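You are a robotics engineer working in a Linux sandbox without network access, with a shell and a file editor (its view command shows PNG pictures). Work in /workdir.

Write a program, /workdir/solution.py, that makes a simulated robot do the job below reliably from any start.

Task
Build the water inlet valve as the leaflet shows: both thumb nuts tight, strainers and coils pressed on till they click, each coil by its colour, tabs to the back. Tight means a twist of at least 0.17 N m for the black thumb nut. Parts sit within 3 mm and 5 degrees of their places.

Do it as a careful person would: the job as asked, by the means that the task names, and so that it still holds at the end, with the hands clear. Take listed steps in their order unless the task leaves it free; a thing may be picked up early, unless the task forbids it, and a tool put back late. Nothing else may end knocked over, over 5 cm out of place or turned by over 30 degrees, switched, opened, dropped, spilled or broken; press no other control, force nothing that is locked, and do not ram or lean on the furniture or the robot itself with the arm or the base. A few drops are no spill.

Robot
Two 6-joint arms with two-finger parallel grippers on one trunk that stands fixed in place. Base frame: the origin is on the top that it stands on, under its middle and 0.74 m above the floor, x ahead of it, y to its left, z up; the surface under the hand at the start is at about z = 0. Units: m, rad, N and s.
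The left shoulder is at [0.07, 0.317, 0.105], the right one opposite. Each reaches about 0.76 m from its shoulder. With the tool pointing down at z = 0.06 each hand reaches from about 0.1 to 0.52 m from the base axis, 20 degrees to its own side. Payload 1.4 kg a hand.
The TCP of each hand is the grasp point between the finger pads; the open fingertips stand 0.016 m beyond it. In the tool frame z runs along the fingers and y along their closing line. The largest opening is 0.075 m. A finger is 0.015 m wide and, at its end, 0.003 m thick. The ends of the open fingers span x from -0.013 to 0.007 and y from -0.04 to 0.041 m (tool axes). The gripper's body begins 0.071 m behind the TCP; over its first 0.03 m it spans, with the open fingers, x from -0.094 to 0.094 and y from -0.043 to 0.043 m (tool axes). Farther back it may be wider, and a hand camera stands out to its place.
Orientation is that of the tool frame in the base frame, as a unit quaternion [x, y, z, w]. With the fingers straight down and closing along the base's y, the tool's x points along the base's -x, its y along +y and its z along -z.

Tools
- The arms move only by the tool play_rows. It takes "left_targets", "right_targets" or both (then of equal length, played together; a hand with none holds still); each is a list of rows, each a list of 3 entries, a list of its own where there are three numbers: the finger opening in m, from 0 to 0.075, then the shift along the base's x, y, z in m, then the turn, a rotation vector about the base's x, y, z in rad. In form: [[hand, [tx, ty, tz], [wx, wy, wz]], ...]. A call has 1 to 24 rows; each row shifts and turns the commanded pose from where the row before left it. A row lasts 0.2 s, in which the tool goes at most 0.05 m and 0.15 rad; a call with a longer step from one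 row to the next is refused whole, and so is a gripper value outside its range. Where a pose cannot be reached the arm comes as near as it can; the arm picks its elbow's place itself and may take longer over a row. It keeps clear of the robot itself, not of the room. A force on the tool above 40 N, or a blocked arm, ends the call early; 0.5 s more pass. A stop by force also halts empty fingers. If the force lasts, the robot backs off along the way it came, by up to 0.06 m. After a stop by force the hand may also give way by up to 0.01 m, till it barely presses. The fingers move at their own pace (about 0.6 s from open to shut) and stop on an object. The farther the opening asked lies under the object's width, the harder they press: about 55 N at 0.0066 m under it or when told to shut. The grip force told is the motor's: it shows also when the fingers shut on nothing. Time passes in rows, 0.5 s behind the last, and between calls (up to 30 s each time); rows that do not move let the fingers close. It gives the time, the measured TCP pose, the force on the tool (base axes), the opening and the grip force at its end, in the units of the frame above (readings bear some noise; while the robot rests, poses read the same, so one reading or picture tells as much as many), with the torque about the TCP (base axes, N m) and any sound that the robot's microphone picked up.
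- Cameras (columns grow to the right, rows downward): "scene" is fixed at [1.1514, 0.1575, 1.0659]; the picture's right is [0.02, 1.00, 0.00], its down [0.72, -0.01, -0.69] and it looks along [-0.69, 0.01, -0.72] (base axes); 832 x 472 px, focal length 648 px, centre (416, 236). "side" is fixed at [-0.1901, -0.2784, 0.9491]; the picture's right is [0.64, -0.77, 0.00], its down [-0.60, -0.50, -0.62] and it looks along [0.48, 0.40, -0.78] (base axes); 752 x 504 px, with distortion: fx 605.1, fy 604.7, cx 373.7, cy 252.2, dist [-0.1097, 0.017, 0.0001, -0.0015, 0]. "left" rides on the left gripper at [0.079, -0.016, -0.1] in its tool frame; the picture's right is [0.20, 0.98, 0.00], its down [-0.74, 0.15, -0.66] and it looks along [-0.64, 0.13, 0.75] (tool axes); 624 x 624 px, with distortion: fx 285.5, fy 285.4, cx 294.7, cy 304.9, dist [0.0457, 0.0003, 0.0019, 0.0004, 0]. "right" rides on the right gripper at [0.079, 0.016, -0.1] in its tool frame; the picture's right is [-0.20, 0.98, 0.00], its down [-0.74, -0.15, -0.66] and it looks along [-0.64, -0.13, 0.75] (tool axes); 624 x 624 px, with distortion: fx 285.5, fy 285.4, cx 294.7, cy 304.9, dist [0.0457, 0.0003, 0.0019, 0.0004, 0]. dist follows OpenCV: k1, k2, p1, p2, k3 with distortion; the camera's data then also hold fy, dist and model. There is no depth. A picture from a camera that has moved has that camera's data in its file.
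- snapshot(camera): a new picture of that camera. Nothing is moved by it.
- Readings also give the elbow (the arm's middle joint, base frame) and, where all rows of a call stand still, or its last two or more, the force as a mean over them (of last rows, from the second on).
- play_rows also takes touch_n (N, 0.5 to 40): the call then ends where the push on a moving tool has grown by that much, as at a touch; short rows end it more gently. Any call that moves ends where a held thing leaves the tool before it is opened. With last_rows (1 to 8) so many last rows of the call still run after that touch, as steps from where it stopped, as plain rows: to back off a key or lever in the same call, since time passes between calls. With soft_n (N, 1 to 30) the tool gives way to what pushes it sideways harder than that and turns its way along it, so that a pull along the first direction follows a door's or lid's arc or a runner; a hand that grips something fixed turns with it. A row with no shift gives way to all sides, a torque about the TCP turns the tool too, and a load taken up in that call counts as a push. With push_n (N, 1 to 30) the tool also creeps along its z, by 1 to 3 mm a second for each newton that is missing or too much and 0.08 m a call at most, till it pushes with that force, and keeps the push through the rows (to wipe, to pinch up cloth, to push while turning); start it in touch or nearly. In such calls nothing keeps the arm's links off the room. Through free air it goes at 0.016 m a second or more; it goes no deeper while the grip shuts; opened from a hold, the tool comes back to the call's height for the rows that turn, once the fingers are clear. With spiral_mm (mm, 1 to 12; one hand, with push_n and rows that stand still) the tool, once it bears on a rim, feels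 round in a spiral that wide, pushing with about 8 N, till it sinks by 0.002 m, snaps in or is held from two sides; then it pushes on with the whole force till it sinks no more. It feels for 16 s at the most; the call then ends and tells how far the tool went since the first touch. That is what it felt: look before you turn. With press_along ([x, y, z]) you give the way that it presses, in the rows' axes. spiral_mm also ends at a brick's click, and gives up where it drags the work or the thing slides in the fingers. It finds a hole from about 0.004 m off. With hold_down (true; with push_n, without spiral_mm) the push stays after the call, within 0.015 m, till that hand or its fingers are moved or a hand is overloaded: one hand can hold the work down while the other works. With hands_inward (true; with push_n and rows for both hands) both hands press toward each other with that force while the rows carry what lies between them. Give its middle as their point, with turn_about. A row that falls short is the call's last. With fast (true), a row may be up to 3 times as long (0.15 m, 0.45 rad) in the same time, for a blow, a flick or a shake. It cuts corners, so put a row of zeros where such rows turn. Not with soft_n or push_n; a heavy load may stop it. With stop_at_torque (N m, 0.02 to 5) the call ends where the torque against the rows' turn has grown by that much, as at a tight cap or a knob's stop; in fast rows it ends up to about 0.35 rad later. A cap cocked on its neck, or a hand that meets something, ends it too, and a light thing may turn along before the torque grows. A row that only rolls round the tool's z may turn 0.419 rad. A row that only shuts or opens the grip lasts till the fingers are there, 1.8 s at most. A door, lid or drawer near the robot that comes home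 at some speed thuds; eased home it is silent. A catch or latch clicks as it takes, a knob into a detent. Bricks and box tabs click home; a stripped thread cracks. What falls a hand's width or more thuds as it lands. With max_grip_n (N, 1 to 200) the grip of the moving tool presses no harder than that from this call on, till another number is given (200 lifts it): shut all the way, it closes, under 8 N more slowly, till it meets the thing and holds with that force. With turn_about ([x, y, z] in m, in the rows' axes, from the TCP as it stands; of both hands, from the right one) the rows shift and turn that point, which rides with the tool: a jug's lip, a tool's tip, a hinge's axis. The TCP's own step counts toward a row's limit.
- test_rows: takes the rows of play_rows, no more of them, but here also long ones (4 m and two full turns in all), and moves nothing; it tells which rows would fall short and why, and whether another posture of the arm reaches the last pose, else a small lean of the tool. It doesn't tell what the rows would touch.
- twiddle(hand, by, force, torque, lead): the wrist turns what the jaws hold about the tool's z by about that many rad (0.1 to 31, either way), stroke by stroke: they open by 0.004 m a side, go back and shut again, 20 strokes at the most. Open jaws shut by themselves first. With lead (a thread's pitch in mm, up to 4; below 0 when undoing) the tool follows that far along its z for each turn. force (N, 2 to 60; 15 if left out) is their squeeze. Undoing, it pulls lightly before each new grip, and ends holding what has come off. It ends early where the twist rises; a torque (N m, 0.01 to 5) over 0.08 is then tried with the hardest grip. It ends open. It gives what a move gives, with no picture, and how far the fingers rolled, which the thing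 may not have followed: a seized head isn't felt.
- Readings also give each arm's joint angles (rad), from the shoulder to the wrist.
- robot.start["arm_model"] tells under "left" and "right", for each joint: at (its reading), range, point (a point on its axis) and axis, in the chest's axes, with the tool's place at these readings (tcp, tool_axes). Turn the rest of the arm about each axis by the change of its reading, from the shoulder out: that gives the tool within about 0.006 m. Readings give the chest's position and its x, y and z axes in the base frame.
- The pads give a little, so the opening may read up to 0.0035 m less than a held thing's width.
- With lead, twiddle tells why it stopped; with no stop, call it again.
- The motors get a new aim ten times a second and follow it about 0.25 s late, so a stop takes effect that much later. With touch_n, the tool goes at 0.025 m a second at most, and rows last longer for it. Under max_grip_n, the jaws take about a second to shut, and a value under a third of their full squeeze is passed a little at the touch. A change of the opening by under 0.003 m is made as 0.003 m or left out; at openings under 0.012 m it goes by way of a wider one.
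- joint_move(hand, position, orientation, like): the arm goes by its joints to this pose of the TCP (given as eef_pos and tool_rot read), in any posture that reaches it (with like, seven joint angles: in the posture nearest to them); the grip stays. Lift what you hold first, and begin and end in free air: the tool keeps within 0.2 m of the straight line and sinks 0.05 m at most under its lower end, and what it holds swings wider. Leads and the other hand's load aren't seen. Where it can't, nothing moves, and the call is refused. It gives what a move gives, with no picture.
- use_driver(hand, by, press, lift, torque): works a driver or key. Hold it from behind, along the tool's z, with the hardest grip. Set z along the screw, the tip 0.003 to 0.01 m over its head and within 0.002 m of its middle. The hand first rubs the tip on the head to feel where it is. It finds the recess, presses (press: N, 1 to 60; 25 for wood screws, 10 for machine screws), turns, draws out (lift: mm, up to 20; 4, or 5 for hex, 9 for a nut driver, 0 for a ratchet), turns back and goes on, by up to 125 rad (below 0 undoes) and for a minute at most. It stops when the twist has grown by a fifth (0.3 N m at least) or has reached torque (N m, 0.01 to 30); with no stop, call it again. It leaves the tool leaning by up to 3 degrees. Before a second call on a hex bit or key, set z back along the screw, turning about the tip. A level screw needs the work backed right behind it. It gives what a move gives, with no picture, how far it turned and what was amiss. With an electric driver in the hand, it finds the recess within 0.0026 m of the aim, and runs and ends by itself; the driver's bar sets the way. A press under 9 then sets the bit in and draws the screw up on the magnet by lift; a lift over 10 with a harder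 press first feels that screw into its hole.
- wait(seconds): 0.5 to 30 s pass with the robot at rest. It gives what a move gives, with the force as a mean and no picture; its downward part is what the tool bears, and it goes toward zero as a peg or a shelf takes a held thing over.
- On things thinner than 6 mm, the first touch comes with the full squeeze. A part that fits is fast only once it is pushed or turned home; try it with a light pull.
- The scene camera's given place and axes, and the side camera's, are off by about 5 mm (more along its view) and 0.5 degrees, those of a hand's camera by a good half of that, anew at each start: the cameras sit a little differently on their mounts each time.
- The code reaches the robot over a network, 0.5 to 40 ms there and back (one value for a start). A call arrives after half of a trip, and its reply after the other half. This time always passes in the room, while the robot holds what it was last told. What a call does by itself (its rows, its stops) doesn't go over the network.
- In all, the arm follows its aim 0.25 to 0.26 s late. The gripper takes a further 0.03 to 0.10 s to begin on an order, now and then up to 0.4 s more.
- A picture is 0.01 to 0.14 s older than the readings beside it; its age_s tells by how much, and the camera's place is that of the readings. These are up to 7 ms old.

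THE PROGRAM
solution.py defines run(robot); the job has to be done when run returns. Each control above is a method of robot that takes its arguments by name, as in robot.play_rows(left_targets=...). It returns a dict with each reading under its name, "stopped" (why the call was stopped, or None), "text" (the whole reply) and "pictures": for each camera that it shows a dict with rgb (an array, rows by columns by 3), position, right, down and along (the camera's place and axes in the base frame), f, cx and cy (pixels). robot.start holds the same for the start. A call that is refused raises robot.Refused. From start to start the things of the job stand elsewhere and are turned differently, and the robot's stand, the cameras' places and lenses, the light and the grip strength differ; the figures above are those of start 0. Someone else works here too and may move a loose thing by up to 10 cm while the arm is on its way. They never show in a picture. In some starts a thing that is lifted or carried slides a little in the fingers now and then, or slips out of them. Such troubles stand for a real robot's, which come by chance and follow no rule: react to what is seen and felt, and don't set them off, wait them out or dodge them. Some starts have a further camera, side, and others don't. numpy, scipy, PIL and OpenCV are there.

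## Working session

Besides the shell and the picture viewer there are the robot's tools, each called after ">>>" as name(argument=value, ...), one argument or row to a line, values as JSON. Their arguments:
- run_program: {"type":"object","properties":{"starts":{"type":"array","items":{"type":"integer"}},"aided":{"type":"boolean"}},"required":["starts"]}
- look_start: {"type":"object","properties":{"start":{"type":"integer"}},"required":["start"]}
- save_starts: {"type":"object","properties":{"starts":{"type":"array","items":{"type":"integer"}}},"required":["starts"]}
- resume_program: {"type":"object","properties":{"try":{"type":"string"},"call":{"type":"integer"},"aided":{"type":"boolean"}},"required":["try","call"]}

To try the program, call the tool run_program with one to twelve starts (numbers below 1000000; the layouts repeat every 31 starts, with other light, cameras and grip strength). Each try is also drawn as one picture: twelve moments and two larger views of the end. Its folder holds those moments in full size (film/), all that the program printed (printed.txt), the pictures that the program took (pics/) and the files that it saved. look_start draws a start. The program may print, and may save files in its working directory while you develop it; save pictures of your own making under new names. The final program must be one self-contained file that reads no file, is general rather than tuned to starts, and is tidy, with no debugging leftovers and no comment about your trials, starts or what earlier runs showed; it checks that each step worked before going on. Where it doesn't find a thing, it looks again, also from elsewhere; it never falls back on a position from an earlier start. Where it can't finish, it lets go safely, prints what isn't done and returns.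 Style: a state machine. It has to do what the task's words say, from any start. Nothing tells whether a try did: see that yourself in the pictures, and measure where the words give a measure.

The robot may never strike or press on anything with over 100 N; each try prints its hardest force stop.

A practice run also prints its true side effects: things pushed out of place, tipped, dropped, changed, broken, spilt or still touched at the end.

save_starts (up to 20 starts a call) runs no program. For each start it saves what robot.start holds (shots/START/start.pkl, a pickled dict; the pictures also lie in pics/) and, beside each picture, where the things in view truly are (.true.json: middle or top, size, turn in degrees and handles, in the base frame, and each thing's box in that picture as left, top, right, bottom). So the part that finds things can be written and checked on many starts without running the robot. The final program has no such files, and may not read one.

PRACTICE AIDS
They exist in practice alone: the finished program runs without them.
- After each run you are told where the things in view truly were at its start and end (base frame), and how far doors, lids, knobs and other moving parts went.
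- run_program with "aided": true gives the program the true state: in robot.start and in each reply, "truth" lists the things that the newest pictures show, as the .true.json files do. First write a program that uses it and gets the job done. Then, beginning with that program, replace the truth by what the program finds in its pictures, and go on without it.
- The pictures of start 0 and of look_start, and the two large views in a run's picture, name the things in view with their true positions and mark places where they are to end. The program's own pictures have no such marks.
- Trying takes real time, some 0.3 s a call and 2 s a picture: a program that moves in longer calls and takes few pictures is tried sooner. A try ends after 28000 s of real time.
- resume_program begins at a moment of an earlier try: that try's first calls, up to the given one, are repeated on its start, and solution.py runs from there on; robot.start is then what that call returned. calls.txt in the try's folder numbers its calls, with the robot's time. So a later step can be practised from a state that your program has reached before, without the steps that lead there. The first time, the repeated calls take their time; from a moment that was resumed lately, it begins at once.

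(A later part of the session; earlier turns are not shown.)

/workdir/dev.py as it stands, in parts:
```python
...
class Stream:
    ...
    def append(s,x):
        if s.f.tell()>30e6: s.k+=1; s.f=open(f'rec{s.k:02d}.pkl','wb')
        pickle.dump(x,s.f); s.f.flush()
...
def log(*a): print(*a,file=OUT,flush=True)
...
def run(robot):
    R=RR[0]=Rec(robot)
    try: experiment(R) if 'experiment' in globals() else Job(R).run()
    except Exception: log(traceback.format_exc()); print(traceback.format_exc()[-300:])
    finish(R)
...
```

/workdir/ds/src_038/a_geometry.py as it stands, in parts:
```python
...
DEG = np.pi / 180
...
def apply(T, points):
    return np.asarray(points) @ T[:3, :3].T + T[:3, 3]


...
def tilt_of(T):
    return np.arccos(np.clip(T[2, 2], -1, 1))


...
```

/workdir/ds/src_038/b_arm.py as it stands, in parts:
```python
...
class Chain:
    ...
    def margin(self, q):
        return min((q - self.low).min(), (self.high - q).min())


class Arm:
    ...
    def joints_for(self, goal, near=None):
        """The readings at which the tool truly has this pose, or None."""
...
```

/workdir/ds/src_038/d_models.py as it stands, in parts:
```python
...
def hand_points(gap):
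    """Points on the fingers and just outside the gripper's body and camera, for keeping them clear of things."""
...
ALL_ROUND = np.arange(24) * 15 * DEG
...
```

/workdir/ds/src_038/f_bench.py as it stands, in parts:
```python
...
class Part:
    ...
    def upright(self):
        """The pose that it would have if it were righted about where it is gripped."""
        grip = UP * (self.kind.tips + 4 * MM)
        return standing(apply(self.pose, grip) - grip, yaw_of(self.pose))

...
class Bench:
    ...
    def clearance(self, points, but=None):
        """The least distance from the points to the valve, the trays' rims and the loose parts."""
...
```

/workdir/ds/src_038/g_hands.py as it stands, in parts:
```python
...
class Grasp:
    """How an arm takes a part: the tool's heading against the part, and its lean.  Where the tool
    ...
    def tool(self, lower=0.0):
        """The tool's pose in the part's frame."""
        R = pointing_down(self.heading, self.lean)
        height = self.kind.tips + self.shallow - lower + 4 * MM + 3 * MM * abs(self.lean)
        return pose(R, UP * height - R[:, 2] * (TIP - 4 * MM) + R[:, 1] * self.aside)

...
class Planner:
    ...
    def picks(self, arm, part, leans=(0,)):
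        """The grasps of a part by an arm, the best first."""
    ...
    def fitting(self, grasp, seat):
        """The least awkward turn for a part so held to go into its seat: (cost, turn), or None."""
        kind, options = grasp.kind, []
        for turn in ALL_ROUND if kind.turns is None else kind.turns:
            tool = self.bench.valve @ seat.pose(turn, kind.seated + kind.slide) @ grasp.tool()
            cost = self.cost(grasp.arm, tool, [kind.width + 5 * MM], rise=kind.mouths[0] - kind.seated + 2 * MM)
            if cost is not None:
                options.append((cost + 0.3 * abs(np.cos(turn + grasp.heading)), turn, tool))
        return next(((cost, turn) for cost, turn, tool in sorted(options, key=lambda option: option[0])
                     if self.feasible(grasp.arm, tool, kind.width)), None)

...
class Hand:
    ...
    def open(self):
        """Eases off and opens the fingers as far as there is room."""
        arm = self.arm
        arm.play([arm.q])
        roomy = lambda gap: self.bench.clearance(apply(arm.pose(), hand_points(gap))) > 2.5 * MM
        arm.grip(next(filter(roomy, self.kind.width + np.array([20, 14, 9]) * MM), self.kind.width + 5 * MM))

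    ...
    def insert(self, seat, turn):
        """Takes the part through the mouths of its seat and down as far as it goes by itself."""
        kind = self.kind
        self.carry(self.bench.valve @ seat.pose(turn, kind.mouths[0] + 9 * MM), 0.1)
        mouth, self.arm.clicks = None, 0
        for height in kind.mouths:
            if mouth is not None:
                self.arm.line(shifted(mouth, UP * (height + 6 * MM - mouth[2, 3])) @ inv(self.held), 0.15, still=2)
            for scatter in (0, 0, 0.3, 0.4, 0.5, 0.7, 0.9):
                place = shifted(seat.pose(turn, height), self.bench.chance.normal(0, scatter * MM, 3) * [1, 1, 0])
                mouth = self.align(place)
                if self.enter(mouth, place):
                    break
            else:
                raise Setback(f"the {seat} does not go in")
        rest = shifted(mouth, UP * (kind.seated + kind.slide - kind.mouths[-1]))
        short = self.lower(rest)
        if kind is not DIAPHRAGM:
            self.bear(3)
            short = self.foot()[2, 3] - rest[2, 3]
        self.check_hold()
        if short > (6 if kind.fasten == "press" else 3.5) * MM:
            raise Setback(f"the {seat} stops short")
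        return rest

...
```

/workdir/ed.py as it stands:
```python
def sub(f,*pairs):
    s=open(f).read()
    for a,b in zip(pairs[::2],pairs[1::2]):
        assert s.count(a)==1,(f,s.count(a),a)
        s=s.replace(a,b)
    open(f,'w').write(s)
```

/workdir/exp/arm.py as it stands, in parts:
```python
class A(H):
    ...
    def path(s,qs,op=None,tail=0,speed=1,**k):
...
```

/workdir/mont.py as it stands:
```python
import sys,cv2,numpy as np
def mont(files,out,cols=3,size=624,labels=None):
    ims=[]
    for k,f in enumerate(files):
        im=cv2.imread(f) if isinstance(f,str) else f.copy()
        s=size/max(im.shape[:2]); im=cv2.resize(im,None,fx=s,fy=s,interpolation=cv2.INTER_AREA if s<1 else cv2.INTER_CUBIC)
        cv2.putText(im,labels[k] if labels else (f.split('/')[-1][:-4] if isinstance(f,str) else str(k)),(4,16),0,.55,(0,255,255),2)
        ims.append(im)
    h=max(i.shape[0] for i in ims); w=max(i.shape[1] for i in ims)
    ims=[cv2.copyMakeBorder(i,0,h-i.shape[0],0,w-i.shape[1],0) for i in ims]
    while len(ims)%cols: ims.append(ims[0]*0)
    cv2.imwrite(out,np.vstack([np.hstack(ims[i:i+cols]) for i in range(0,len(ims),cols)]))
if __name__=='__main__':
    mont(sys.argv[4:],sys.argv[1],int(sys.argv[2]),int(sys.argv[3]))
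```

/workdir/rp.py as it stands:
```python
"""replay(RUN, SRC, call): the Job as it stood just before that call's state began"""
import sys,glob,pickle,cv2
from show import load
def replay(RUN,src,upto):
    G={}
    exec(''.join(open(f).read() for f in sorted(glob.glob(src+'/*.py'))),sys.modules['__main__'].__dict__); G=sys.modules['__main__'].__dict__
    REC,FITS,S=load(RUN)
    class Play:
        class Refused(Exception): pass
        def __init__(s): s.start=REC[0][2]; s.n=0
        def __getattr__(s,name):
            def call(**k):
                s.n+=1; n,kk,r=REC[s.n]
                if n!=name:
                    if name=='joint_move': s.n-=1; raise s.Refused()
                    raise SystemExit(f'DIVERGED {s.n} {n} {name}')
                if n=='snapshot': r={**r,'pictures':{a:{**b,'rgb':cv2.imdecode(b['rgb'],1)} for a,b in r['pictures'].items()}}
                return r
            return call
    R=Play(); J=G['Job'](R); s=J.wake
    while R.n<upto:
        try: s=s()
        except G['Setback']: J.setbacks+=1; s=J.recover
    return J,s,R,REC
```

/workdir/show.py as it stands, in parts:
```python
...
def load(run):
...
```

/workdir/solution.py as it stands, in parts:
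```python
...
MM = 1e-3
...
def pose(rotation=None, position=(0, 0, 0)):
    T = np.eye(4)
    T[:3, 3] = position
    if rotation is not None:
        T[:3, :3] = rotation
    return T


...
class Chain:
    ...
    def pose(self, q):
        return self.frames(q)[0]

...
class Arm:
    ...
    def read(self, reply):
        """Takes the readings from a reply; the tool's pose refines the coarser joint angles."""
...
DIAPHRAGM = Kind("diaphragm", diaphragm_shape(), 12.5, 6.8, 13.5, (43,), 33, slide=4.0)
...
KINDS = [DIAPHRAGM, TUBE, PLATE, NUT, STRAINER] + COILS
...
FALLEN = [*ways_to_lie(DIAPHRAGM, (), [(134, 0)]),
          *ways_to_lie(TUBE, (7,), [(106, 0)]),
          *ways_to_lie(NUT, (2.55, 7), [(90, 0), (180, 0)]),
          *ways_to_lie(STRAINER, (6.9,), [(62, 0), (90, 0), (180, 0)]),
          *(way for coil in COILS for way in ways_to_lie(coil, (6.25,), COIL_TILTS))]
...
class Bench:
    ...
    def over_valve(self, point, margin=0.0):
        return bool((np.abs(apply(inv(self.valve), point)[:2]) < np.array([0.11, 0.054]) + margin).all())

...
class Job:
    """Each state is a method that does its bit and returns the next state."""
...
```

View /workdir/v/s.png

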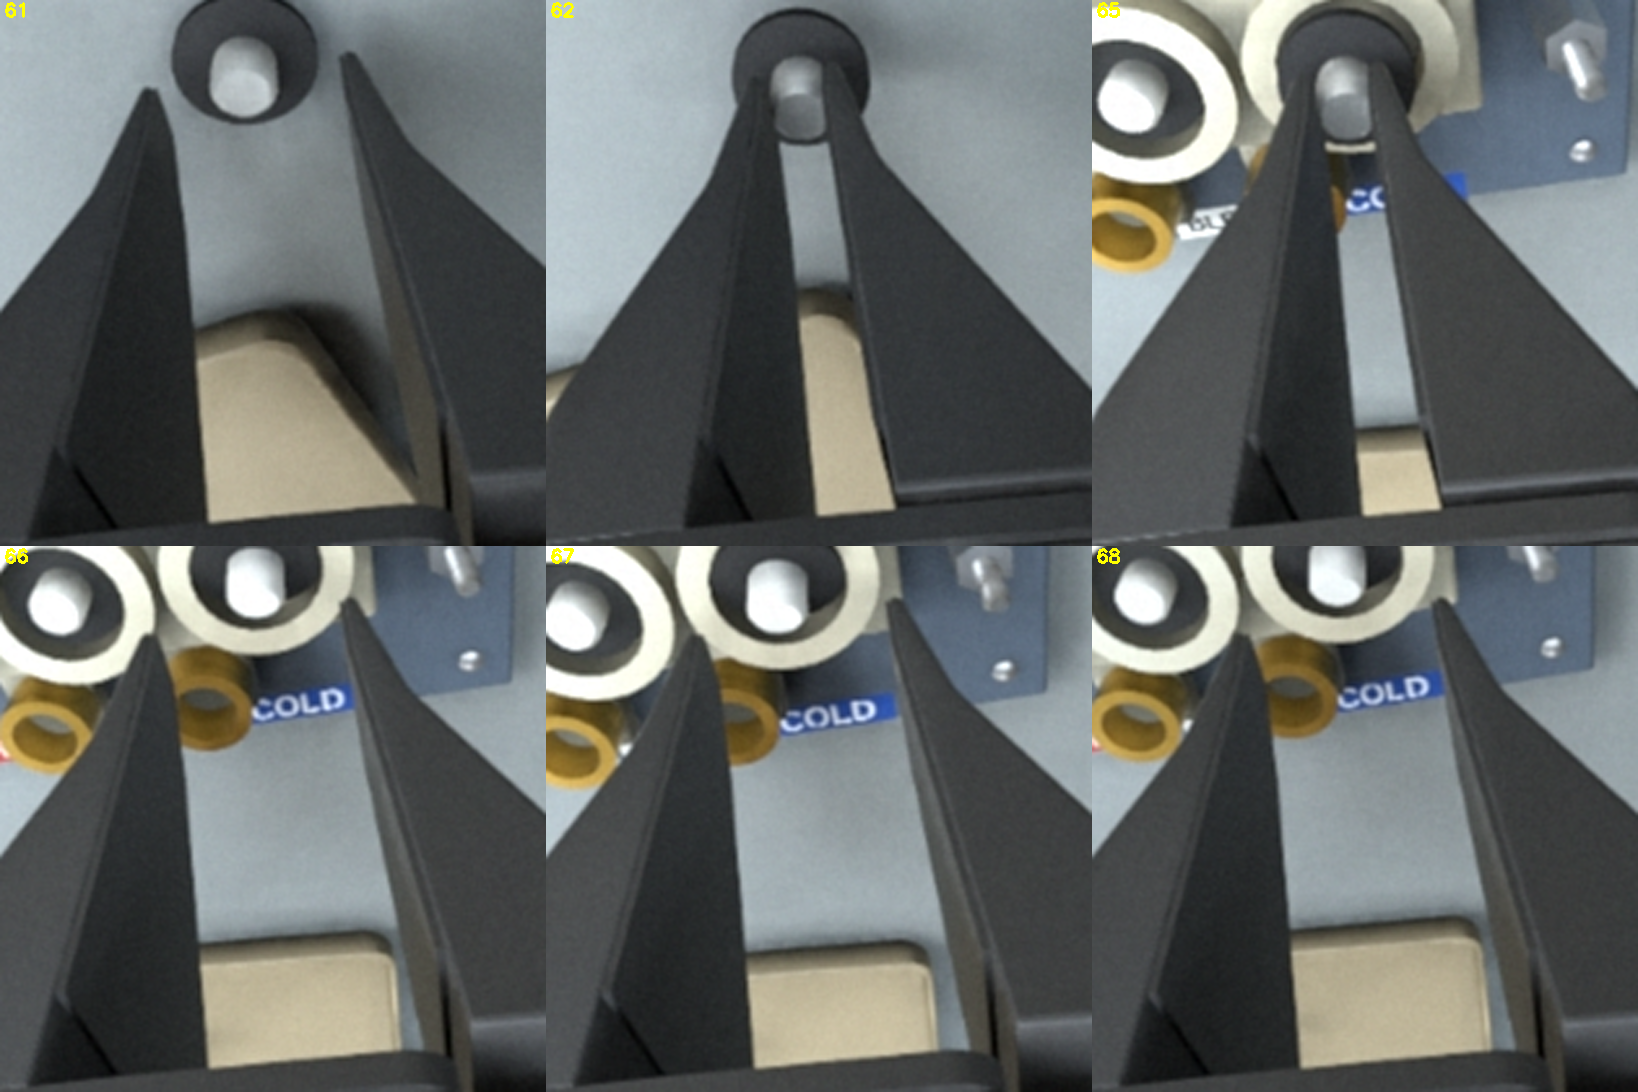

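```bash
cd /workdir && cat > t110.py <<'EOF'
from rp import replay
J,s,R,REC=replay('038_start360','ds/src_038',472)
print(s,R.n)
b=J.bench
for p in b.parts: print(p.kind.name,p.position*1e3,tilt_of(p.pose)/DEG)
for i in range(R.n-1,R.n+4): print(i,REC[i][0],REC[i][2].get('text','')[:300].replace('\n',' | ') if REC[i][0]=='test_rows' else '')
p=b.parts[-1]
print([ (round(g.heading/DEG),round(g.cost,2)) for g in J.planner.picks(b.builder,p)])
arm=b.builder
for h in ALL_ROUND:
    g=Grasp(arm,p.kind,h); tool=p.upright@g.tool()
    q=arm.joints_for(tool)
    pts=apply(tool,np.vstack([hand_points(x) for x in g.sweep]))
    print(round(h/DEG),None if q is None else round(arm.chain.margin(q),2),round(b.clearance(pts,p)*1e3,1))
EOF
python t110.py 2>&1 | tail -50
```

```text
<bound method Job.choose of <__main__.Job object at 0x7fa3df300980>> 473
strainer [387.9778226  205.05078405   2.14835386] 0.04643488477588138
guide tube [317.76224999 191.06478765   2.45419043] 0.2218301012620663
guide tube [317.86610016 332.47323192   1.63690242] 0.34725931653000724
guide tube [318.34740356 262.24921526   1.46045615] 0.32788048210572945
strainer [386.4331086  276.01350026   2.6079166 ] 0.031026993649577797
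white coil [ 224.92975636 -371.82022408    7.14221391] 0.5636201136961895
thumb nut [ 410.15146919 -298.92722928    3.37111765] 0.26638280633690714
red coil [ 241.46313475 -310.68808335    1.88165055] 0.6470115924552131
clamp plate [ 342.79227825 -280.61187156   15.49480953] 1.1196071050735346
thumb nut [ 407.04212191 -218.92412642    2.47600184] 0.22131983135797356
blue coil [ 243.15002116 -210.65027919    4.43843892] 0.5130468787159692
diaphragm [218.25930474 -65.43091527  41.70624435] 1.2547513038416034
472 play_rows 
473 snapshot 
474 joint_move 
475 play_rows 
476 play_rows 
[(240, np.float64(0.89)), (225, np.float64(0.9)), (255, np.float64(0.92)), (210, np.float64(0.93)), (270, np.float64(0.95)), (195, np.float64(0.97)), (285, np.float64(0.99)), (180, np.float64(1.0)), (300, np.float64(1.02)), (165, np.float64(1.04)), (315, np.float64(1.06)), (150, np.float64(1.07)), (330, np.float64(1.1)), (135, np.float64(1.11)), (345, np.float64(1.14)), (120, np.float64(1.28)), (240, np.float64(2.89)), (225, np.float64(2.9)), (255, np.float64(2.92)), (210, np.float64(2.93)), (270, np.float64(2.95)), (195, np.float64(2.97)), (285, np.float64(2.99)), (180, np.float64(3.0)), (300, np.float64(3.02)), (165, np.float64(3.04)), (315, np.float64(3.06)), (150, np.float64(3.07)), (330, np.float64(3.1)), (135, np.float64(3.11)), (345, np.float64(3.14)), (120, np.float64(3.28))]
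0 0.01 5.5
15 -0.28 5.5
30 -0.58 5.5
45 -0.89 5.5
60 -0.97 5.5
75 -0.66 5.5
90 -0.36 5.5
105 -0.07 5.5
120 0.21 5.5
135 0.46 5.5
150 0.46 5.5
165 0.45 5.5
180 0.45 5.5
195 0.44 5.5
210 0.44 5.5
225 0.43 5.5
240 0.43 5.5
255 0.44 5.5
270 0.44 5.5
285 0.45 5.5
300 0.45 5.5
315 0.46 5.5
330 0.46 5.5
345 0.29 5.5
```

```bash
cd /workdir && cat src/b_arm.py; sed -n 455,480p runs/038_start360/calls.txt | cut -c1-200
```

```text
# -------------------------------------------------------------------------------------- arms

class Chain:
    """Kinematics of one arm, from the robot's own description of it."""

    JOINTS = [0, 1, 3, 4, 5, 6]
    MASSES = (1.5, 1.0, 0.5, 1.0)  # upper arm, forearm, wrist, gripper

    def __init__(self, start, side):
        model = start["arm_model"][side]
        chest = UP * start["chest position"][2]
        self.rest = np.array(model["at"])[self.JOINTS]
        self.low, self.high = np.array(model["range"])[self.JOINTS].T
        self.points = np.array(model["point"])[self.JOINTS] + chest
        self.axes = np.array(model["axis"])[self.JOINTS]
        self.axes /= np.linalg.norm(self.axes, axis=1)[:, None]
        tool_axes = Rotation.from_matrix(np.transpose(model["tool_axes"])).as_matrix()
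        self.tool = pose(tool_axes, model["tcp"] + chest)

    def frames(self, q):
        """The tool's pose, the joints' axes and a point on each of them."""
        R, t, axes, points = np.eye(3), np.zeros(3), [], []
        for axis, point, angle in zip(self.axes, self.points, q - self.rest):
            axes.append(R @ axis)
            points.append(R @ point + t)
            R = R @ rot(axis * angle)
            t = points[-1] - R @ point
        return pose(R, t) @ self.tool, np.array(axes), np.array(points)

    def pose(self, q):
        return self.frames(q)[0]

    def jacobian(self, q):
        T, axes, points = self.frames(q)
        return T, np.vstack([np.cross(axes, T[:3, 3] - points).T, axes.T])

    def gravity(self, q):
        """The torque of the arm's own weight about each joint."""
        T, axes, p = self.frames(q)
        centres = np.array([p[1] + p[2], p[2] + p[3], 2 * p[4], p[5] + T[:3, 3]]) / 2
        carried = np.array([1, 2, 3, 5]) >= np.arange(6)[:, None]
        levers = ((centres - p[:, None]) * (carried * self.MASSES)[..., None]).sum(1)
        return (axes * np.cross(levers, -9.81 * UP)).sum(1)

    def solve(self, goal, q):
        """The joint angles near q that reach goal, whatever their limits; None if there are none."""
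        weight = np.array([1, 1, 1, 0.2, 0.2, 0.2])
        for _ in range(30):
            T, J = self.jacobian(q)
            error, J = weight * difference(goal, T), weight[:, None] * J
            if np.linalg.norm(error) < 2e-5:
                return q
            change = np.linalg.solve(J.T @ J + 1e-5 * np.eye(6), J.T @ error)
            q = q + change * min(1.0, 0.5 / np.abs(change).max())
        return None

    def margin(self, q):
        return min((q - self.low).min(), (self.high - q).min())


class Arm:
    """One arm: its calibration, its readings and the joint angles that it was last told."""

    STIFFNESS = np.array([80.0, 80.0, 80.0, 10.0, 10.0, 10.0])   # N m per rad
    FRICTION = np.array([0.4, 0.95, 0.95, 0.7, 0.75, 0.6]) * DEG  # how far a joint trails its aim
    PLAY = np.array([0.2, 0.0, 0.0, 0.0, 0.08, 0.08]) * DEG       # gear play, to either side
    FLEX = np.array([0.0, 0.07, 0.07, 0.22, 0.1, 0.0]) * DEG      # unread bending per N m

    def __init__(self, robot, side):
        self.robot, self.side = robot, side
        self.chain = Chain(robot.start, side)
        self.offset = np.zeros(6)
        self.stand = np.eye(4)
        self.mount = self.fingers_mount = np.eye(4)
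        self.kick = 1.25 * np.tile(self.FRICTION, (2, 1))
        self.link, self.clicks = None, 0
        self.read(robot.start)
        self.aim = self.q
        self.opening = min(self.gap, 0.075)

    # Readings and calibration.

    def read(self, reply):
        """Takes the readings from a reply; the tool's pose refines the coarser joint angles."""
        value = lambda name: np.array(reply[f"{self.side}_{name}"], float)
        self.gap, self.force, self.torque = float(value("finger_gap")), value("wrist_force"), value("ft_torque")
        self.clicks += any(line.startswith("heard") and ("snap" in line or "click" in line)
                           for line in reply.get("text", "").splitlines())
        self.read_pose = pose(Rotation.from_quat(value("tool_rot")).as_matrix(), value("eef_pos"))
        q = value("joint angles")[Chain.JOINTS]
        T, J = self.chain.jacobian(q)
        weight = np.array([10, 10, 10, 1, 1, 1])
        self.q = q + np.linalg.lstsq(np.vstack([weight[:, None] * J, np.eye(6)]),
                                     np.r_[weight * difference(self.read_pose, T), np.zeros(6)],
                                     rcond=None)[0]
        link = self.q if self.link is None else self.link
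        self.link = np.clip(link, self.q - self.PLAY, self.q + self.PLAY)

    def bend(self, q):
        return self.offset + self.FLEX * self.chain.gravity(q)

    def pose(self, q=None):
        """Where the tool truly is, now or at the readings q."""
        q = self.link if q is None else q
        return self.stand @ self.chain.pose(q + self.bend(q))

    @property
    def base(self):
        return apply(self.stand, self.chain.points[0]) * [1, 1, 0]

    def azimuth(self, point):
        return np.arctan2(point[1] - self.base[1], point[0] - self.base[0])

    def outward(self, point):
        return rot(UP * self.azimuth(point))[:, 0]

    def joints_for(self, goal, near=None):
        """The readings at which the tool truly has this pose, or None."""
        if near is None:
            azimuth = self.azimuth(goal[:3, 3])
            first, last = np.sign(self.chain.axes[[0, 5], 2])
            near = np.array([first * azimuth, 0.44, 1.27, 1.3, 1.57, last * wrap(heading_of(goal) - azimuth)])
        q = self.chain.solve(inv(self.stand) @ goal, near)
        return None if q is None else q - self.bend(q)

    def reaching(self, goal, near=None):
        """Like joints_for, but the tool leans outward as far as the wrist's limit demands."""
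        axis = np.cross(self.outward(goal[:3, 3]), UP)
        for _ in range(16):
            near = self.joints_for(goal, near)
            excess = 0.15 if near is None else near[3] - self.chain.high[3] + 0.07
            if excess < 0.01:
                return near
            if near is not None:
                wrist = self.chain.frames(near)[1][3]
                axis = wrist * np.sign(wrist @ axis)
            goal = pose(rot(axis * 0.7 * excess) @ goal[:3, :3], goal[:3, 3])
        raise Setback("a pose is out of the arm's reach")

    # Paths: lists of joint angles, one for each row.

    def leg(self, a, b, floor=None, pace=1.0):
        """From a to b with a soft start and stop: straight, or round the base and above floor."""
        start, end = self.pose(a), self.pose(b)
        middle = self.pose((a + b) / 2)
        halves = np.array([difference(middle, start), difference(end, middle)])
        length, turn = (np.linalg.norm(halves[:, k:k + 3], axis=1).sum() for k in (0, 3))
        if length < 0.5 * MM and turn < 0.2 * DEG:
            return [b]
        count = int(np.ceil(max(length / 0.04, turn / 0.125) / pace)) + 2
        speed = np.minimum(np.minimum(np.arange(count), np.arange(count)[::-1]) * 0.35 + 0.3, 1)
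        path = []
        for share in np.cumsum(speed)[:-1] / speed.sum():
            q = a + (b - a) * share
            T = self.pose(q)
            if floor is None:
                T[:3, 3] = start[:3, 3] + (end[:3, 3] - start[:3, 3]) * share
            else:
                T[2, 3] = max(T[2, 3], floor)
            path.append(self.reaching(T, q))
        return path + [b]

    def above(self, q, height):
        """The posture over q at that height, or farther out if q is close to the base."""
        T = self.pose(q)
        outward = self.outward(T[:3, 3]) * 2 * max(0.0, 0.15 - apart(T[:3, 3], self.base))
        return self.reaching(shifted(T, outward + UP * max(0.0, height - T[2, 3])), q)

    def route(self, a, b, height):
        """From a up to height, across, and down to b."""
        over_a, over_b = self.above(a, height), self.above(b, height)
        return self.leg(a, over_a) + self.leg(over_a, over_b, height) + self.leg(over_b, b)

    def rows(self, path, opening):
        """The rows that lead along a path; steps too long for one row are split."""
        rows, last = [], self.chain.pose(self.aim)
        for q in path:
            T = self.chain.pose(q)
            step, last = difference(T, last), T
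            count = int(max(np.linalg.norm(step[:3]) / 0.049, np.linalg.norm(step[3:]) / 0.148)) + 1
            rows += [[opening, (step[:3] / count).tolist(), (step[3:] / count).tolist()]] * count
        return rows

    def allows(self, path, opening):
        """Whether the robot would follow the path without meeting its limits or itself."""
        sparse = path[::-(len(path) // 24 + 1)][::-1]
        poses = [self.chain.pose(q) for q in [self.aim] + sparse]
        steps = [difference(b, a) for a, b in zip(poses, poses[1:])]
        rows = [[opening, step[:3].tolist(), step[3:].tolist()] for step in steps]
        return "fall short" not in self.robot.test_rows(**{self.side + "_targets": rows})["text"]

    # Motion.

    def play(self, path, **options):
        """Plays a path and tells whether all of it was played."""
        rows = self.rows(path, self.opening)
        for first in range(0, len(rows), 24):
            reply = self.robot.play_rows(**{self.side + "_targets": rows[first:first + 24]}, **options)
            self.read(reply)
            if reply["stopped"] or "out of reach" in reply["text"]:
                self.aim = self.q
                return False
        self.aim = path[-1]
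        return True

    def anchor(self):
        """Makes the arm's aim known again by telling it to go where it is; needs free air."""
        q, T = self.q, self.chain.pose(self.q)
        try:
            self.read(self.robot.joint_move(hand=self.side, position=T[:3, 3].tolist(),
                                            orientation=Rotation.from_matrix(T[:3, :3]).as_quat().tolist(),
                                            like=np.insert(q, 2, 0.0).tolist()))
            self.aim = q
        except self.robot.Refused:
            pass

    def follow(self, path, still=0):
        """Plays a path with each joint's aim ahead of it by its friction, and ends at rest."""
        led, lead, last = [], np.zeros(6), self.q
        for q in path:
            lead = np.clip(lead + 8 * (q - last), -self.FRICTION, self.FRICTION)
            led.append(np.clip(q + 0.85 * lead, self.chain.low + 0.005, self.chain.high - 0.005))
            last = q
        return self.play(led + [led[-1]] + [path[-1]] * (1 + still))

    def line(self, goal, pace=0.5, still=0):
        return self.follow(self.leg(self.q, self.reaching(goal, self.q), pace=pace), still)

    def rise(self, height, pace=0.5):
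        return self.line(shifted(self.pose(), UP * height), pace, still=2)

    def nudge(self, change):
        """Moves joints by fractions of a degree, with a short kick over their friction."""
        way, joints = (change > 0).astype(int), np.arange(6)
        start = self.q
        kicked = start + np.sign(change) * self.kick[way, joints] + 1.1 * change
        if not self.play([kicked, kicked, start + change]):
            return False
        missing = np.abs(change) - np.sign(change) * (self.q - start)
        learnt = self.kick[way, joints] + np.where(change, np.clip(0.6 * missing, -0.2 * DEG, 0.2 * DEG), 0)
        self.kick[way, joints] = np.clip(learnt, 0.4 * self.FRICTION, 2.5 * self.FRICTION)
        return True

    def settle(self, goal, across=0.8 * MM, upward=0.8 * MM, turn=1.0 * DEG, yaw=None, tries=14):
        """Brings the tool to goal within the tolerances; the wrist takes up the last errors."""
        yaw = yaw or turn
        for _ in range(tries):
            error = difference(goal, self.pose())
            J = self.chain.jacobian(self.link + self.offset)[1]
            size = error / [across, across, upward, turn, turn, yaw]
            if max(np.hypot(*size[:2]), abs(size[2]), np.hypot(*size[3:5]), abs(size[5])) < 1:
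                return True
            full = np.linalg.solve(J, error)
            moving = np.abs(full) > 0.4 * turn
            moving[1] |= abs(size[2]) > 0.8 or moving[2]
            moving[3:5] = True
            moving[5] |= abs(size[5]) > 0.8 or moving[0]
            weight = 1 / np.array([across, across, upward, 2 * turn, 2 * turn, yaw])
            change = np.zeros(6)
            change[moving] = np.linalg.lstsq(weight[:, None] * J[:, moving], weight * error, rcond=None)[0]
            change[np.linalg.norm(weight[:, None] * J * change, axis=0) < 0.45] = 0
            change += np.where(change, np.sign(change) * self.PLAY + self.link - self.q, 0)
            if not change.any() or not self.nudge(change):
                break
        return False

    def bearing(self, q, force):
        """The aim at which the tool, held at the readings q, presses down with force beyond its friction."""
        lever = self.chain.jacobian(q + self.offset)[1][2]
        return q - lever * force / self.STIFFNESS - 0.85 * self.FRICTION * np.sign(lever) * [0, 1, 1, 0, 0, 0]

    def grip(self, opening, **options):
        self.opening = float(np.clip(opening, 0.0, 0.075))
        return self.play([self.aim], **options)


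455 525.2 s snapshot
456 527.0 s play_rows
457 528.8 s play_rows
458 529.5 s play_rows
459 530.4 s play_rows
460 531.1 s joint_move
461 533.5 s play_rows
462 533.5 s snapshot
463 535.0 s play_rows
464 535.8 s play_rows
465 536.5 s joint_move
466 538.8 s play_rows
467 538.9 s test_rows
468 539.6 s joint_move
469 543.2 s play_rows
470 543.2 s snapshot
471 544.6 s joint_move
472 548.4 s play_rows
473 548.4 s snapshot
474 549.8 s joint_move
475 555.2 s play_rows
476 556.1 s play_rows
477 556.2 s test_rows
478 557.0 s joint_move
479 562.3 s play_rows
480 564.4 s play_rows
```

```bash
cd /workdir && cat > t111.py <<'EOF'
import glob,re,sys,numpy as np
rows=[]
for f in sorted(glob.glob('runs/0[23][0-9]_*/log.txt')+glob.glob('runs/0[45][0-9]_*/log.txt')):
    if int(f[5:8])<27: continue
    cur=None;ent=None;low=None
    for l in open(f,errors='ignore'):
        if l.startswith('====='): cur=l.split(' at ')[0][6:]; ent=low=None
        m=re.match(r' ENTER (\w+) \[(.*?)\]',l)
        if m:
            ent=(m[1],float(m[2].split()[2])); low=None
            if cur==sys.argv[1] and m[1]=='False': rows.append((f[5:17],ent[1],None,'F'))
        m=re.match(r' LOWER short (\S+)',l)
        if m and ent: low=float(m[1])
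        m=re.match(r' INSEAT \d+ (.*)',l)
        if m and ent and cur==sys.argv[1]:
            z=re.findall(r'[-\d.]+',m[1]); rows.append((f[5:17],ent[1],low,float(z[2]) if z else None)); ent=None
ok=[r for r in rows if r[3]!='F']
print(len(ok),'entered;',len(rows)-len(ok),'not')
print('depth not entered',np.sort([r[1] for r in rows if r[3]=='F']).round(1))
print('depth entered',np.percentile([r[1] for r in ok],[0,5,25,50,75,95,100]))
print('short',np.percentile([r[2] for r in ok if r[2] is not None],[0,5,25,50,75,95,100]))
for r in sorted(ok,key=lambda r:-(r[2] or 0))[:14]: print(r)
print('high');
for r in ok:
    if r[3] is None or r[3]>2.5: print(r)
EOF
python t111.py diaphragm
```

```text
196 entered; 40 not
depth not entered [-0.   0.1  2.5  2.9  3.1  3.2  3.5  3.5  3.6  3.7  4.   4.1  4.3  4.3
  4.5  4.6  4.6  5.   5.1  5.1  5.4  5.4  5.5  5.7  5.8  6.1  6.1  6.1
  6.5  6.5  6.7  6.8  6.8  7.   7.   7.7  7.8  8.4  8.8  9.5]
depth entered [-9.57   -7.925  -6.065  -5.385  -4.73   -3.5675 -3.04  ]
short [-4.2   -3.8   -3.225 -2.7   -2.275 -1.275  3.3  ]
('038_start360', -3.32, 3.3, 8.51)
('038_start361', -3.16, 1.9, 0.56)
('038_start357', -6.02, -0.6, 0.88)
('031_start6/l', -5.52, -0.8, 1.01)
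('036_start315', -6.51, -0.8, 1.21)
('036_start315', -7.52, -1.0, 0.38)
('038_start352', -5.29, -1.1, 0.47)
('028_start29/', -5.16, -1.2, 0.95)
('028_start55/', -5.4, -1.2, 0.26)
('030_start21/', -4.83, -1.2, 1.2)
('031_start21/', -5.34, -1.3, 1.03)
('031_start25/', -6.03, -1.3, 1.13)
('036_start335', -4.78, -1.3, 0.89)
('038_start352', -4.32, -1.3, 0.31)
high
('030_start1/l', -5.09, -1.6, 7.51)
('031_start1/l', -8.63, -3.7, 7.74)
('031_start1/l', -5.74, -2.2, 7.74)
('031_start12/', -5.17, -2.4, 8.04)
('034_start1/l', -5.03, -1.8, 6.8)
('038_start360', -3.32, 3.3, 8.51)
```

```bash
cd /workdir && cat mkresume.py ed.py; cat x12.py | head -60; sed -n 280,292p src/g_hands.py
```

```text
"""mkresume.py RUN CALL script.py : solution.py = src + dev + embedded state at that call + script"""
import sys,glob,pickle,base64,zlib,os,cv2,numpy as np,traceback
d=glob.glob(f'/workdir/runs/{sys.argv[1]}*')[0]; N=int(sys.argv[2]); cache=f'{d}/state_{N}.pkl'
class Halt(BaseException): pass
if not os.path.exists(cache):
    REC=pickle.load(open(d+'/rec.pkl','rb'))[0]
    class Fake:
        Refused=type('Refused',(Exception,),{})
        def __init__(s): s.start=REC[0][2]; s.n=0
        def __getattr__(s,name):
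            def call(**k):
                s.n+=1
                if s.n>N: raise Halt()
                nm,_,r=REC[s.n]; assert nm==name,(s.n,nm,name); r=dict(r)
                if nm=='snapshot': r['pictures']={a:{**b,'rgb':cv2.imdecode(b['rgb'],1)} for a,b in r['pictures'].items()}
                return r
            return call
    os.chdir('/tmp'); G={'__name__':'__main__'}; exec(compile(open(d+'/solution.py').read(),'sol','exec'),G)
    try: G['run'](Fake())
    except Halt as e:
        L=[v for f,_ in traceback.walk_tb(e.__traceback__) for v in f.f_locals.values()]
    b=next(v for v in L if isinstance(v,G['Bench'])); h=next((v for v in L[::-1] if isinstance(v,G['Hand'])),None); seat=next((v for v in L[::-1] if isinstance(v,G['Seat'])),None)
    st=dict(start={k:v for k,v in REC[0][2].items() if k not in('pictures','truth')},
      arms=[{k:v for k,v in a.__dict__.items() if k not in('robot','chain','reply')} for a in b.arms],builder=b.builder.side,active=b.active and b.active.side,valve=b.valve,
      done=[s.done for s in b.seats],parts=[(p.kind.name,p.pose) for p in b.parts],seat=seat and b.seats.index(seat),
      hand=h and dict(side=h.arm.side,kind=h.kind.name,heading=h.grasp.heading,lean=h.grasp.lean,held=h.held,grip_gap=h.grip_gap))
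    st['start']['pictures']={k:{**v,'rgb':np.zeros_like(v['rgb'])} for k,v in REC[0][2]['pictures'].items()}
    pickle.dump(st,open(cache,'wb'))
blob=base64.b64encode(zlib.compress(open(cache,'rb').read())).decode()
head=f'''
import base64,zlib
STATE=pickle.loads(zlib.decompress(base64.b64decode({blob!r})))
def restore(R):
    now=R.start; R.start=STATE['start']; b=Bench(R); K={{k.name:k for k in KINDS}}; A={{a.side:a for a in b.arms}}
    for a,s in zip(b.arms,STATE['arms']): a.__dict__.update(s)
    b.builder=A[STATE['builder']]; b.helper=b.arms[b.arms[0] is b.builder]; b.active=A.get(STATE['active']); b.valve=STATE['valve']
    for s,d in zip(b.seats,STATE['done']): s.done=d
    b.parts=[Part(K[n],T) for n,T in STATE['parts']]; h=STATE['hand']; hand=None
    if h: hand=Hand(b,Grasp(A[h['side']],K[h['kind']],h['heading'],h['lean'])); hand.held=h['held']; hand.grip_gap=h['grip_gap']
    return b,hand,b.seats[STATE['seat']] if STATE['seat'] is not None else None
'''
os.chdir('/workdir')
open('solution.py','w').write(''.join(open(f).read() for f in sorted(glob.glob('src/*.py')))+open('dev.py').read()+head+open(sys.argv[3]).read())
def sub(f,*pairs):
    s=open(f).read()
    for a,b in zip(pairs[::2],pairs[1::2]):
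        assert s.count(a)==1,(f,s.count(a),a)
        s=s.replace(a,b)
    open(f,'w').write(s)
def experiment(R):
    j=Job(R); b=j.bench; s=j.wake
    while s!=j.choose: s=s()
    part=[p for p in b.parts if p.kind is RED][0]; arm=b.builder
    def tell(*w):
        b.picture(arm); T=arm.pose()
        log(' @',*w,'pic',NPIC[0],'tcp',T[:3,3]*1e3,'z-axis',T[:2,2],'gap',arm.gap,'F',arm.force,'M',arm.torque,[(t['name'][:3],round(t['centre'][2]*1e3),t['tilt'],t['yaw']) for t in R.truth if 'coil' in t['name']])
    def grab(heading,lean):
        g=Grasp(arm,RED,heading-yaw_of(part.pose),lean); log(' @ grab',heading,lean,j.planner.can_take(g,part.upright))
        h=Hand(b,g); h.approach(part); h.take(part); tell('taken'); return h
    def claw():
        heading=next(x*DEG for x in (25,30,20,35,40,45) if j.planner.can_take(Grasp(arm,RED,x*DEG-yaw_of(part.pose),-.95),part.upright) or x==45)
        h=grab(heading,-.76); T0=arm.pose(); spur=apply(T0,[-.085,0,-.05]); ax=T0[:3,1]
        at=lambda k:shifted(pose(rot(ax*.05*k),spur)@shifted(T0,-spur),-UP*2*MM*k)
        for k in range(1,10):
            ok=arm.play([arm.joints_for(at(k),arm.q)]*3); tell('claw',k,ok)
            if not ok or not h.holding(): break
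        arm.line(T0,.3); return h
    def rock():
        h=grab(22*DEG,0); T0=arm.pose(); foot=h.foot()[:3,3]
        arm.rise(12*MM); tell('up'); R.wait(seconds=30); tell('waited')
        for a in (.15,-.15,.3,-.3,.45,-.45):
            ok=arm.line(pose(rot([a,0,0]),foot+UP*2*MM)@shifted(T0,-foot),.5,still=2); tell('rock',a,ok)
            if not h.holding(): break
        arm.line(T0,.3); return h
    for f in (claw,rock)[::1 if R.start['pictures']['scene']['position'][0]*1e4%2<1 else -1]:
        try:
            h=f(); arm.rise(20*MM); tell('test'); arm.rise(-20*MM); h.let_go()
        except Exception: log(traceback.format_exc()); arm.grip(.05); arm.rise(.04)
        part.pose = seen

    def surround(self, part):
        """Brings the open fingers to just where they are to shut; gives the tool's pose."""
        goal, leeway = self.grasp_pose(part), max(2 * MM, 0.2 * (self.kind.top - self.kind.tips))
        for upward in (0.35 * leeway, 0.7 * leeway):
            self.arm.settle(goal, 1.0 * MM, upward, 1.2 * DEG, tries=10)
            error = difference(goal, self.arm.pose())
            if np.hypot(*error[:2]) < 3.5 * MM and -leeway - self.deeper(part) < error[2] < leeway:
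                return self.arm.pose()
        raise Setback(f"the fingers did not get round the {self.kind.name}")

    def take(self, part):
```

```bash
cd /workdir && cat > mkres.py <<'EOF'
"""mkres.py RUN CALL [script]: solution.py goes on from the first state that began at or after CALL"""
import sys,io,os,pickle,base64,zlib,glob
from rp import replay
RUN,CALL=sys.argv[1],int(sys.argv[2]); cache=f'runs/{RUN}/job_{CALL}.pkl'
if not os.path.exists(cache):
    J,s,R,REC=replay(RUN,'ds/src_'+RUN[:3],CALL)
    J.views=[]
    class P(pickle.Pickler):
        def persistent_id(self,o):
            if o is R: return -1
            if isinstance(o,Kind): return next(i for i,k in enumerate(KINDS+FALLEN) if k is o)
    f=io.BytesIO(); P(f).dump(J)
    start={k:v for k,v in REC[0][2].items() if k!='pictures'}
    start['pictures']={k:{**v,'rgb':np.full_like(v['rgb'],60)} for k,v in REC[0][2]['pictures'].items()}
    pickle.dump((f.getvalue(),s.__name__,R.n,start),open(cache,'wb'))
job,state,n,start=pickle.load(open(cache,'rb'))
blob=base64.b64encode(zlib.compress(open(cache,'rb').read())).decode()
head=f'''
import base64,zlib,io
def restore(R):
    job,state,R.n,R.start=pickle.loads(zlib.decompress(base64.b64decode({blob!r})))
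    class U(pickle.Unpickler):
        def find_class(s,m,n): return globals()[n] if m=='__main__' else super().find_class(m,n)
        def persistent_load(s,i): return R if i<0 else (KINDS+FALLEN)[i]
    J=U(io.BytesIO(job)).load(); F=Job(R)
    for a,b in((J,F),(J.bench,F.bench)):
        for k,v in b.__dict__.items(): a.__dict__.setdefault(k,v)
    return J,getattr(J,state)
STEPS={os.environ.get("STEPS",99)}
def experiment(R):
    J,s=restore(R); J.wake=s; t=J.tick_off; left=[STEPS]
    def tick():
        r=t(); left[0]-=1; return r if left[0] else J.withdraw
    J.tick_off=tick; J.run()
'''
open('solution.py','w').write(''.join(open(f).read() for f in sorted(glob.glob('src/*.py')))+open('dev.py').read()+head+(open(sys.argv[3]).read() if len(sys.argv)>3 else ''))
print('resume at call',n,'state',state)
EOF
python - <<'EOF'
from ed import sub
sub('src/g_hands.py','''        kind, options = grasp.kind, []
        for turn in ALL_ROUND if kind.turns is None else kind.turns:
            tool = self.bench.valve @ seat.pose(turn, kind.seated + kind.slide) @ grasp.tool()
            cost = self.cost(grasp.arm, tool, [kind.width + 5 * MM], rise=kind.mouths[0] - kind.seated + 2 * MM)
''','''        kind, options = grasp.kind, []
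        astray = next((part for part in self.bench.parts if self.bench.over_valve(part.position)), None)
        for turn in ALL_ROUND if kind.turns is None else kind.turns:
            tool = self.bench.valve @ seat.pose(turn, kind.seated + kind.slide) @ grasp.tool()
            cost = self.cost(grasp.arm, tool, [kind.width + 5 * MM], astray, kind.mouths[0] - kind.seated + 2 * MM)
''','''        if short > (6 if kind.fasten == "press" else 3.5) * MM:''','''        if short > (1 if kind is DIAPHRAGM else 6 if kind.fasten == "press" else 3.5) * MM:''')
EOF
STEPS=2 python mkres.py 038_start360 470
```

```text
resume at call 473 state choose
```

>>> resume_program(
  try="038_start360",
  call=473,
  aided=true,
)

```text
start 360: the program ran to its end; ended at 746 s after 155 calls; force stops 0; side effects: none; picture: runs/039_start360/film.png
truly, at the start (base frame, m): valve body middle [0.271, -0.047, 0.033], turned -178.0 degrees; diaphragm middle [0.177, 0.315, 0.007], turned 85.0 degrees; guide tube middle [0.326, 0.33, 0.027], turned -90.0 degrees; diaphragm middle [0.262, 0.414, 0.007], turned 104.0 degrees; guide tube middle [0.326, 0.26, 0.027], turned -90.0 degrees; diaphragm middle [0.256, 0.19, 0.011], turned -90.0 degrees; guide tube middle [0.326, 0.19, 0.027], turned -90.0 degrees; clamp plate middle [0.348, -0.28, 0.018], turned -89.0 degrees; black thumb nut middle [0.414, -0.22, 0.011], turned -89.0 degrees; strainer middle [0.396, 0.275, 0.013], turned -90.0 degrees; black thumb nut middle [0.415, -0.3, 0.011], turned -89.0 degrees; strainer middle [0.396, 0.205, 0.013], turned -90.0 degrees; red coil middle [0.248, -0.311, 0.019], turned 167.0 degrees; white coil middle [0.225, -0.369, 0.019], turned 80.0 degrees; blue coil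 middle [0.253, -0.21, 0.019], turned -89.0 degrees; seal tray middle [0.334, 0.26, 0.007], turned -90.0 degrees
truly, at the end (base frame, m): valve body middle [0.271, -0.047, 0.033], turned -178.0 degrees; diaphragm middle [0.272, -0.062, 0.04], turned 102.0 degrees; guide tube middle [0.326, 0.33, 0.027], turned -90.0 degrees; diaphragm middle [0.226, -0.063, 0.04], turned -33.0 degrees; guide tube middle [0.326, 0.26, 0.027], turned -90.0 degrees; diaphragm middle [0.317, -0.059, 0.04], turned -101.0 degrees; guide tube middle [0.317, -0.06, 0.06], turned -116.0 degrees; clamp plate middle [0.348, -0.28, 0.018], turned -89.0 degrees; black thumb nut middle [0.414, -0.22, 0.011], turned -89.0 degrees; strainer middle [0.396, 0.275, 0.013], turned -90.0 degrees; black thumb nut middle [0.415, -0.3, 0.011], turned -89.0 degrees; strainer middle [0.396, 0.205, 0.013], turned -90.0 degrees; red coil middle [0.248, -0.311, 0.019], turned 167.0 degrees; white coil middle [0.225, -0.369, 0.019], turned 80.0 degrees; blue coil middle [0.253, -0.21, 0.019], turned -89.0 degrees; coil tray middle [0.328, -0.281, 0.008], turned -89.0 degrees
Setback: the fingers did not close on the diaphragm.
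Setback: the fingers did not close on the diaphragm.
Setback: the fingers did not close on the diaphragm.
Not done: guide tube at +0 mm, guide tube at +46 mm, clamp plate at +0 mm, thumb nut at -88 mm, thumb nut at +88 mm, strainer at -23 mm, strainer at +23 mm, red coil at -46 mm, white coil at +0 mm, blue coil at +46 mm.
```

```bash
cd /workdir && cut -c1-170 runs/039_start360/log.txt | grep -v "valve q" | head -60; python - <<'EOF'
from show import load
REC,F,S=load('039_start360')
print([ (i,r[2].get('right_finger_gap')) for i,r in enumerate(REC) if r[0]=='play_rows' and r[1]['right_targets'][0][0]==0][:8]) if 1 else 0
EOF
```

```text
===== diaphragm at +46 mm call 475 t 0 wall 442 right part [218.26 -65.43  41.71] heading 240 lean 0 cost 0.89 place None
   fit#1 screened q=0.78 n=76 at [217.11 -65.5   43.32] tilt 1.4 moved [-0.26 -0.77  1.61] [ 0.04 -0.3  -0.01]
   fit#2 screened q=0.59 n=86 at [216.15 -66.93  43.2 ] tilt 1.5 moved [-0.23  0.26 -0.12] [-0.13 -0.31 -0.01]
   settle True calls=2 from [-0.14  0.1  -4.36] [ 0.2  -0.06 -0.17] to [-0.04  0.25  0.01] [-0.24  0.23 -0.16]
   settle True calls=3 from [-0.01  0.29 -2.4 ] [-0.23  0.23 -0.15] to [-0.54 -0.54  0.6 ] [-0.03  0.1  -0.15]
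SETBACK in take: the fingers did not close on the diaphragm [call 490 pic 2] 
 INSEAT 3 [0.1  0.44 7.86] [-2.68  0.23 -0.02]
   truth diaphragm [45.5  13.42 44.  ] yaw 148 tilt 19
 INSEAT 4 [0.16 0.45 7.96] [-2.11 -0.41 -0.4 ]
   truth diaphragm [45.5  13.42 44.  ] yaw 148 tilt 19
===== diaphragm at +46 mm call 503 t 582.4 wall 472 right part [218.49 -65.67  40.96] heading 240 lean 0 cost 1.07 place None
   fit#5 screened q=0.72 n=77 at [216.94 -65.61  43.06] tilt 2.0 moved [-0.67 -0.65  2.1 ] [-0.12 -0.58 -0.02]
   fit#6 screened q=0.62 n=78 at [216.38 -66.62  43.42] tilt 1.8 moved [-0.18 -0.55  0.35] [-0.22 -0.31 -0.01]
   settle True calls=4 from [-0.12  0.86 -4.09] [ 0.26 -0.12 -0.08] to [-0.14 -0.08 -0.03] [ 0.04 -0.16 -0.01]
   settle True calls=1 from [-0.16 -0.1  -2.62] [ 0.03 -0.15 -0.01] to [-0.23 -0.2  -0.68] [-0.09 -0.07 -0.01]
SETBACK in take: the fingers did not close on the diaphragm [call 518 pic 6] 
 INSEAT 7 [0.15 0.64 8.08] [-1.92  0.13  0.01]
   truth diaphragm [45.5  13.42 44.  ] yaw 148 tilt 19
 INSEAT 8 [0.13 0.5  8.03] [-2.34 -0.07  0.01]
   truth diaphragm [45.5  13.42 44.  ] yaw 148 tilt 19
===== diaphragm at +46 mm call 531 t 617.2 wall 499 right part [218.96 -65.8   41.03] heading 240 lean 0 cost 1.06 place None
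   fit#9 screened q=0.73 n=77 at [216.87 -65.15  42.99] tilt 2.2 moved [-0.32 -0.78  1.96] [-0.15 -0.42 -0.02]
   fit#10 screened q=0.65 n=78 at [216.34 -66.72  42.82] tilt 1.9 moved [ 0.21  0.11 -0.17] [-0.31 -0.27 -0.01]
   settle True calls=3 from [-0.84 -0.61 -3.58] [ 0.07 -0.18  0.21] to [-0.39  0.   -0.66] [-0.26  0.05  0.32]
   settle True calls=1 from [-0.38  0.02 -3.25] [-0.26  0.06  0.32] to [-0.08  0.48 -0.24] [ 0.35 -0.34  0.32]
SETBACK in take: the fingers did not close on the diaphragm [call 545 pic 10] 
 INSEAT 11 [-0.11  0.42  0.71] [-0.94 -0.19  0.  ]
   truth diaphragm [45.53 14.42 40.  ] yaw 145 tilt 0
===== guide tube at -46 mm call 560 t 654.9 wall 534 left part [317.76 191.06   2.45] heading 345 lean 0 cost 0.02 place (array([170.,  58.]), -45)
   fit#12 guide tube q=0.77 n=120 at [318.87 192.03   1.6 ] tilt 0.3 moved [ 0.37 -0.23 -0.85] [-0.1   0.33 -0.  ]
   fit#13 guide tube q=0.59 n=117 at [319.32 191.47   0.41] tilt 0.8 moved [ 0.48 -0.06 -1.2 ] [-0.39  0.4  -0.  ]
   settle True calls=2 from [ 0.73 -0.73 -6.09] [-0.06 -0.07 -0.06] to [-0.39 -0.35 -1.2 ] [ 0.07  0.31 -0.06]
 TAKEN gap 0.0106 held [ 0.69 -0.37 40.79] tilt 0.8
 HELD 14 [ 0.86  0.03 40.43] by [ 0.17  0.4  -0.36] [0.07 0.11 0.  ]
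   settle True calls=0 from [-0.14 -2.07 -1.26] [-0.27 -0.21 -0.25] to [-0.14 -2.07 -1.26] [-0.27 -0.21 -0.25]
 LOWER short 1.4 F [-1.1  0.4  2.7]
===== guide tube at -46 mm call 584 t 689.6 wall 569 right part [169.77  60.7   -0.14] heading 120 lean 0 cost 0.00 place None
   fit#16 guide tube q=0.72 n=120 at [171.    61.38   0.49] tilt 0.9 moved [-0.45  0.07  0.63] [0.93 0.02 0.  ]
   fit#17 guide tube q=0.63 n=119 at [166.89  61.21   0.28] tilt 1.2 moved [ 0.08  0.35 -0.22] [0.25 0.27 0.  ]
   settle True calls=1 from [-1.52 -0.86 -6.53] [-0.36  0.01 -0.14] to [-0.17  0.78 -0.6 ] [ 0.02 -0.4  -0.14]
 TAKEN gap 0.011 held [-1.32  0.1  40.2 ] tilt 1.2
 HELD 18 [-1.02  2.21 39.94] by [ 0.3   2.11 -0.26] [0.34 0.33 0.01]
   settle True calls=8 from [ 2.17 -0.32 -5.38] [ 1.34 -0.02  0.19] to [-0.01  0.08  0.8 ] [ 0.33 -0.06  0.07]
   settle True calls=1 from [ 0.33 -0.58  0.72] [ 0.32 -0.16  0.02] to [-0.07  0.17  0.89] [0.42 0.12 0.02]
   settle True calls=4 from [-0.13  0.37  0.93] [0.51 0.2  0.04] to [ 0.26 -0.    0.58] [0.31 0.13 0.03]
 ALIGNED [ 0.4  -0.01  1.98] [-0.3  -0.13 -0.05] call 617
 ENTER True [-1.01 -0.12 -4.99] F [-2.1 -3.5  0.6]
 LOWER short -1.8 F [3.7 3.4 1.7]
 BEAR 3 True z 33.5 F [0.9 2.  5.9]
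 INSEAT 23 [ 0.41  0.47 -1.02] [-0.53 -0.03  0.  ]
   truth guide tube [-45.52  14.6   60.  ] yaw 62 tilt 0
calls 628 pictures 23 t 745.5 cpu 11.51887344 wall 639.3392946720123 MB 182Traceback (most recent call last):
  File "<stdin>", line 3, in <module>
KeyError: 'right_targets'
```

```bash
cd /workdir && python - <<'EOF'
from show import load
REC,F,S=load('039_start360')
print([ (i,r[2].get('right_finger_gap'),r[2]['right_eef_pos']) for i,r in enumerate(REC) if r[0]=='play_rows' and r[1].get('right_targets',[[1]])[0][0]==0][:8])
EOF
python show.py 039_start360 1,2,3,4,10,11 3.3 210,180,370,320
```

```text
[(11, 0.0, [0.2182, -0.0602, 0.0731]), (16, 0.0, [0.2209, -0.0597, 0.0726]), (41, 0.0, [0.2179, -0.0592, 0.0735]), (44, 0.0, [0.2181, -0.059, 0.0716]), (68, 0.0, [0.2192, -0.0601, 0.0736]), (71, 0.0, [0.2207, -0.0619, 0.0708]), (120, 0.011, [0.1678, 0.0672, 0.0506]), (121, 0.011, [0.1671, 0.0636, 0.0691])]
```

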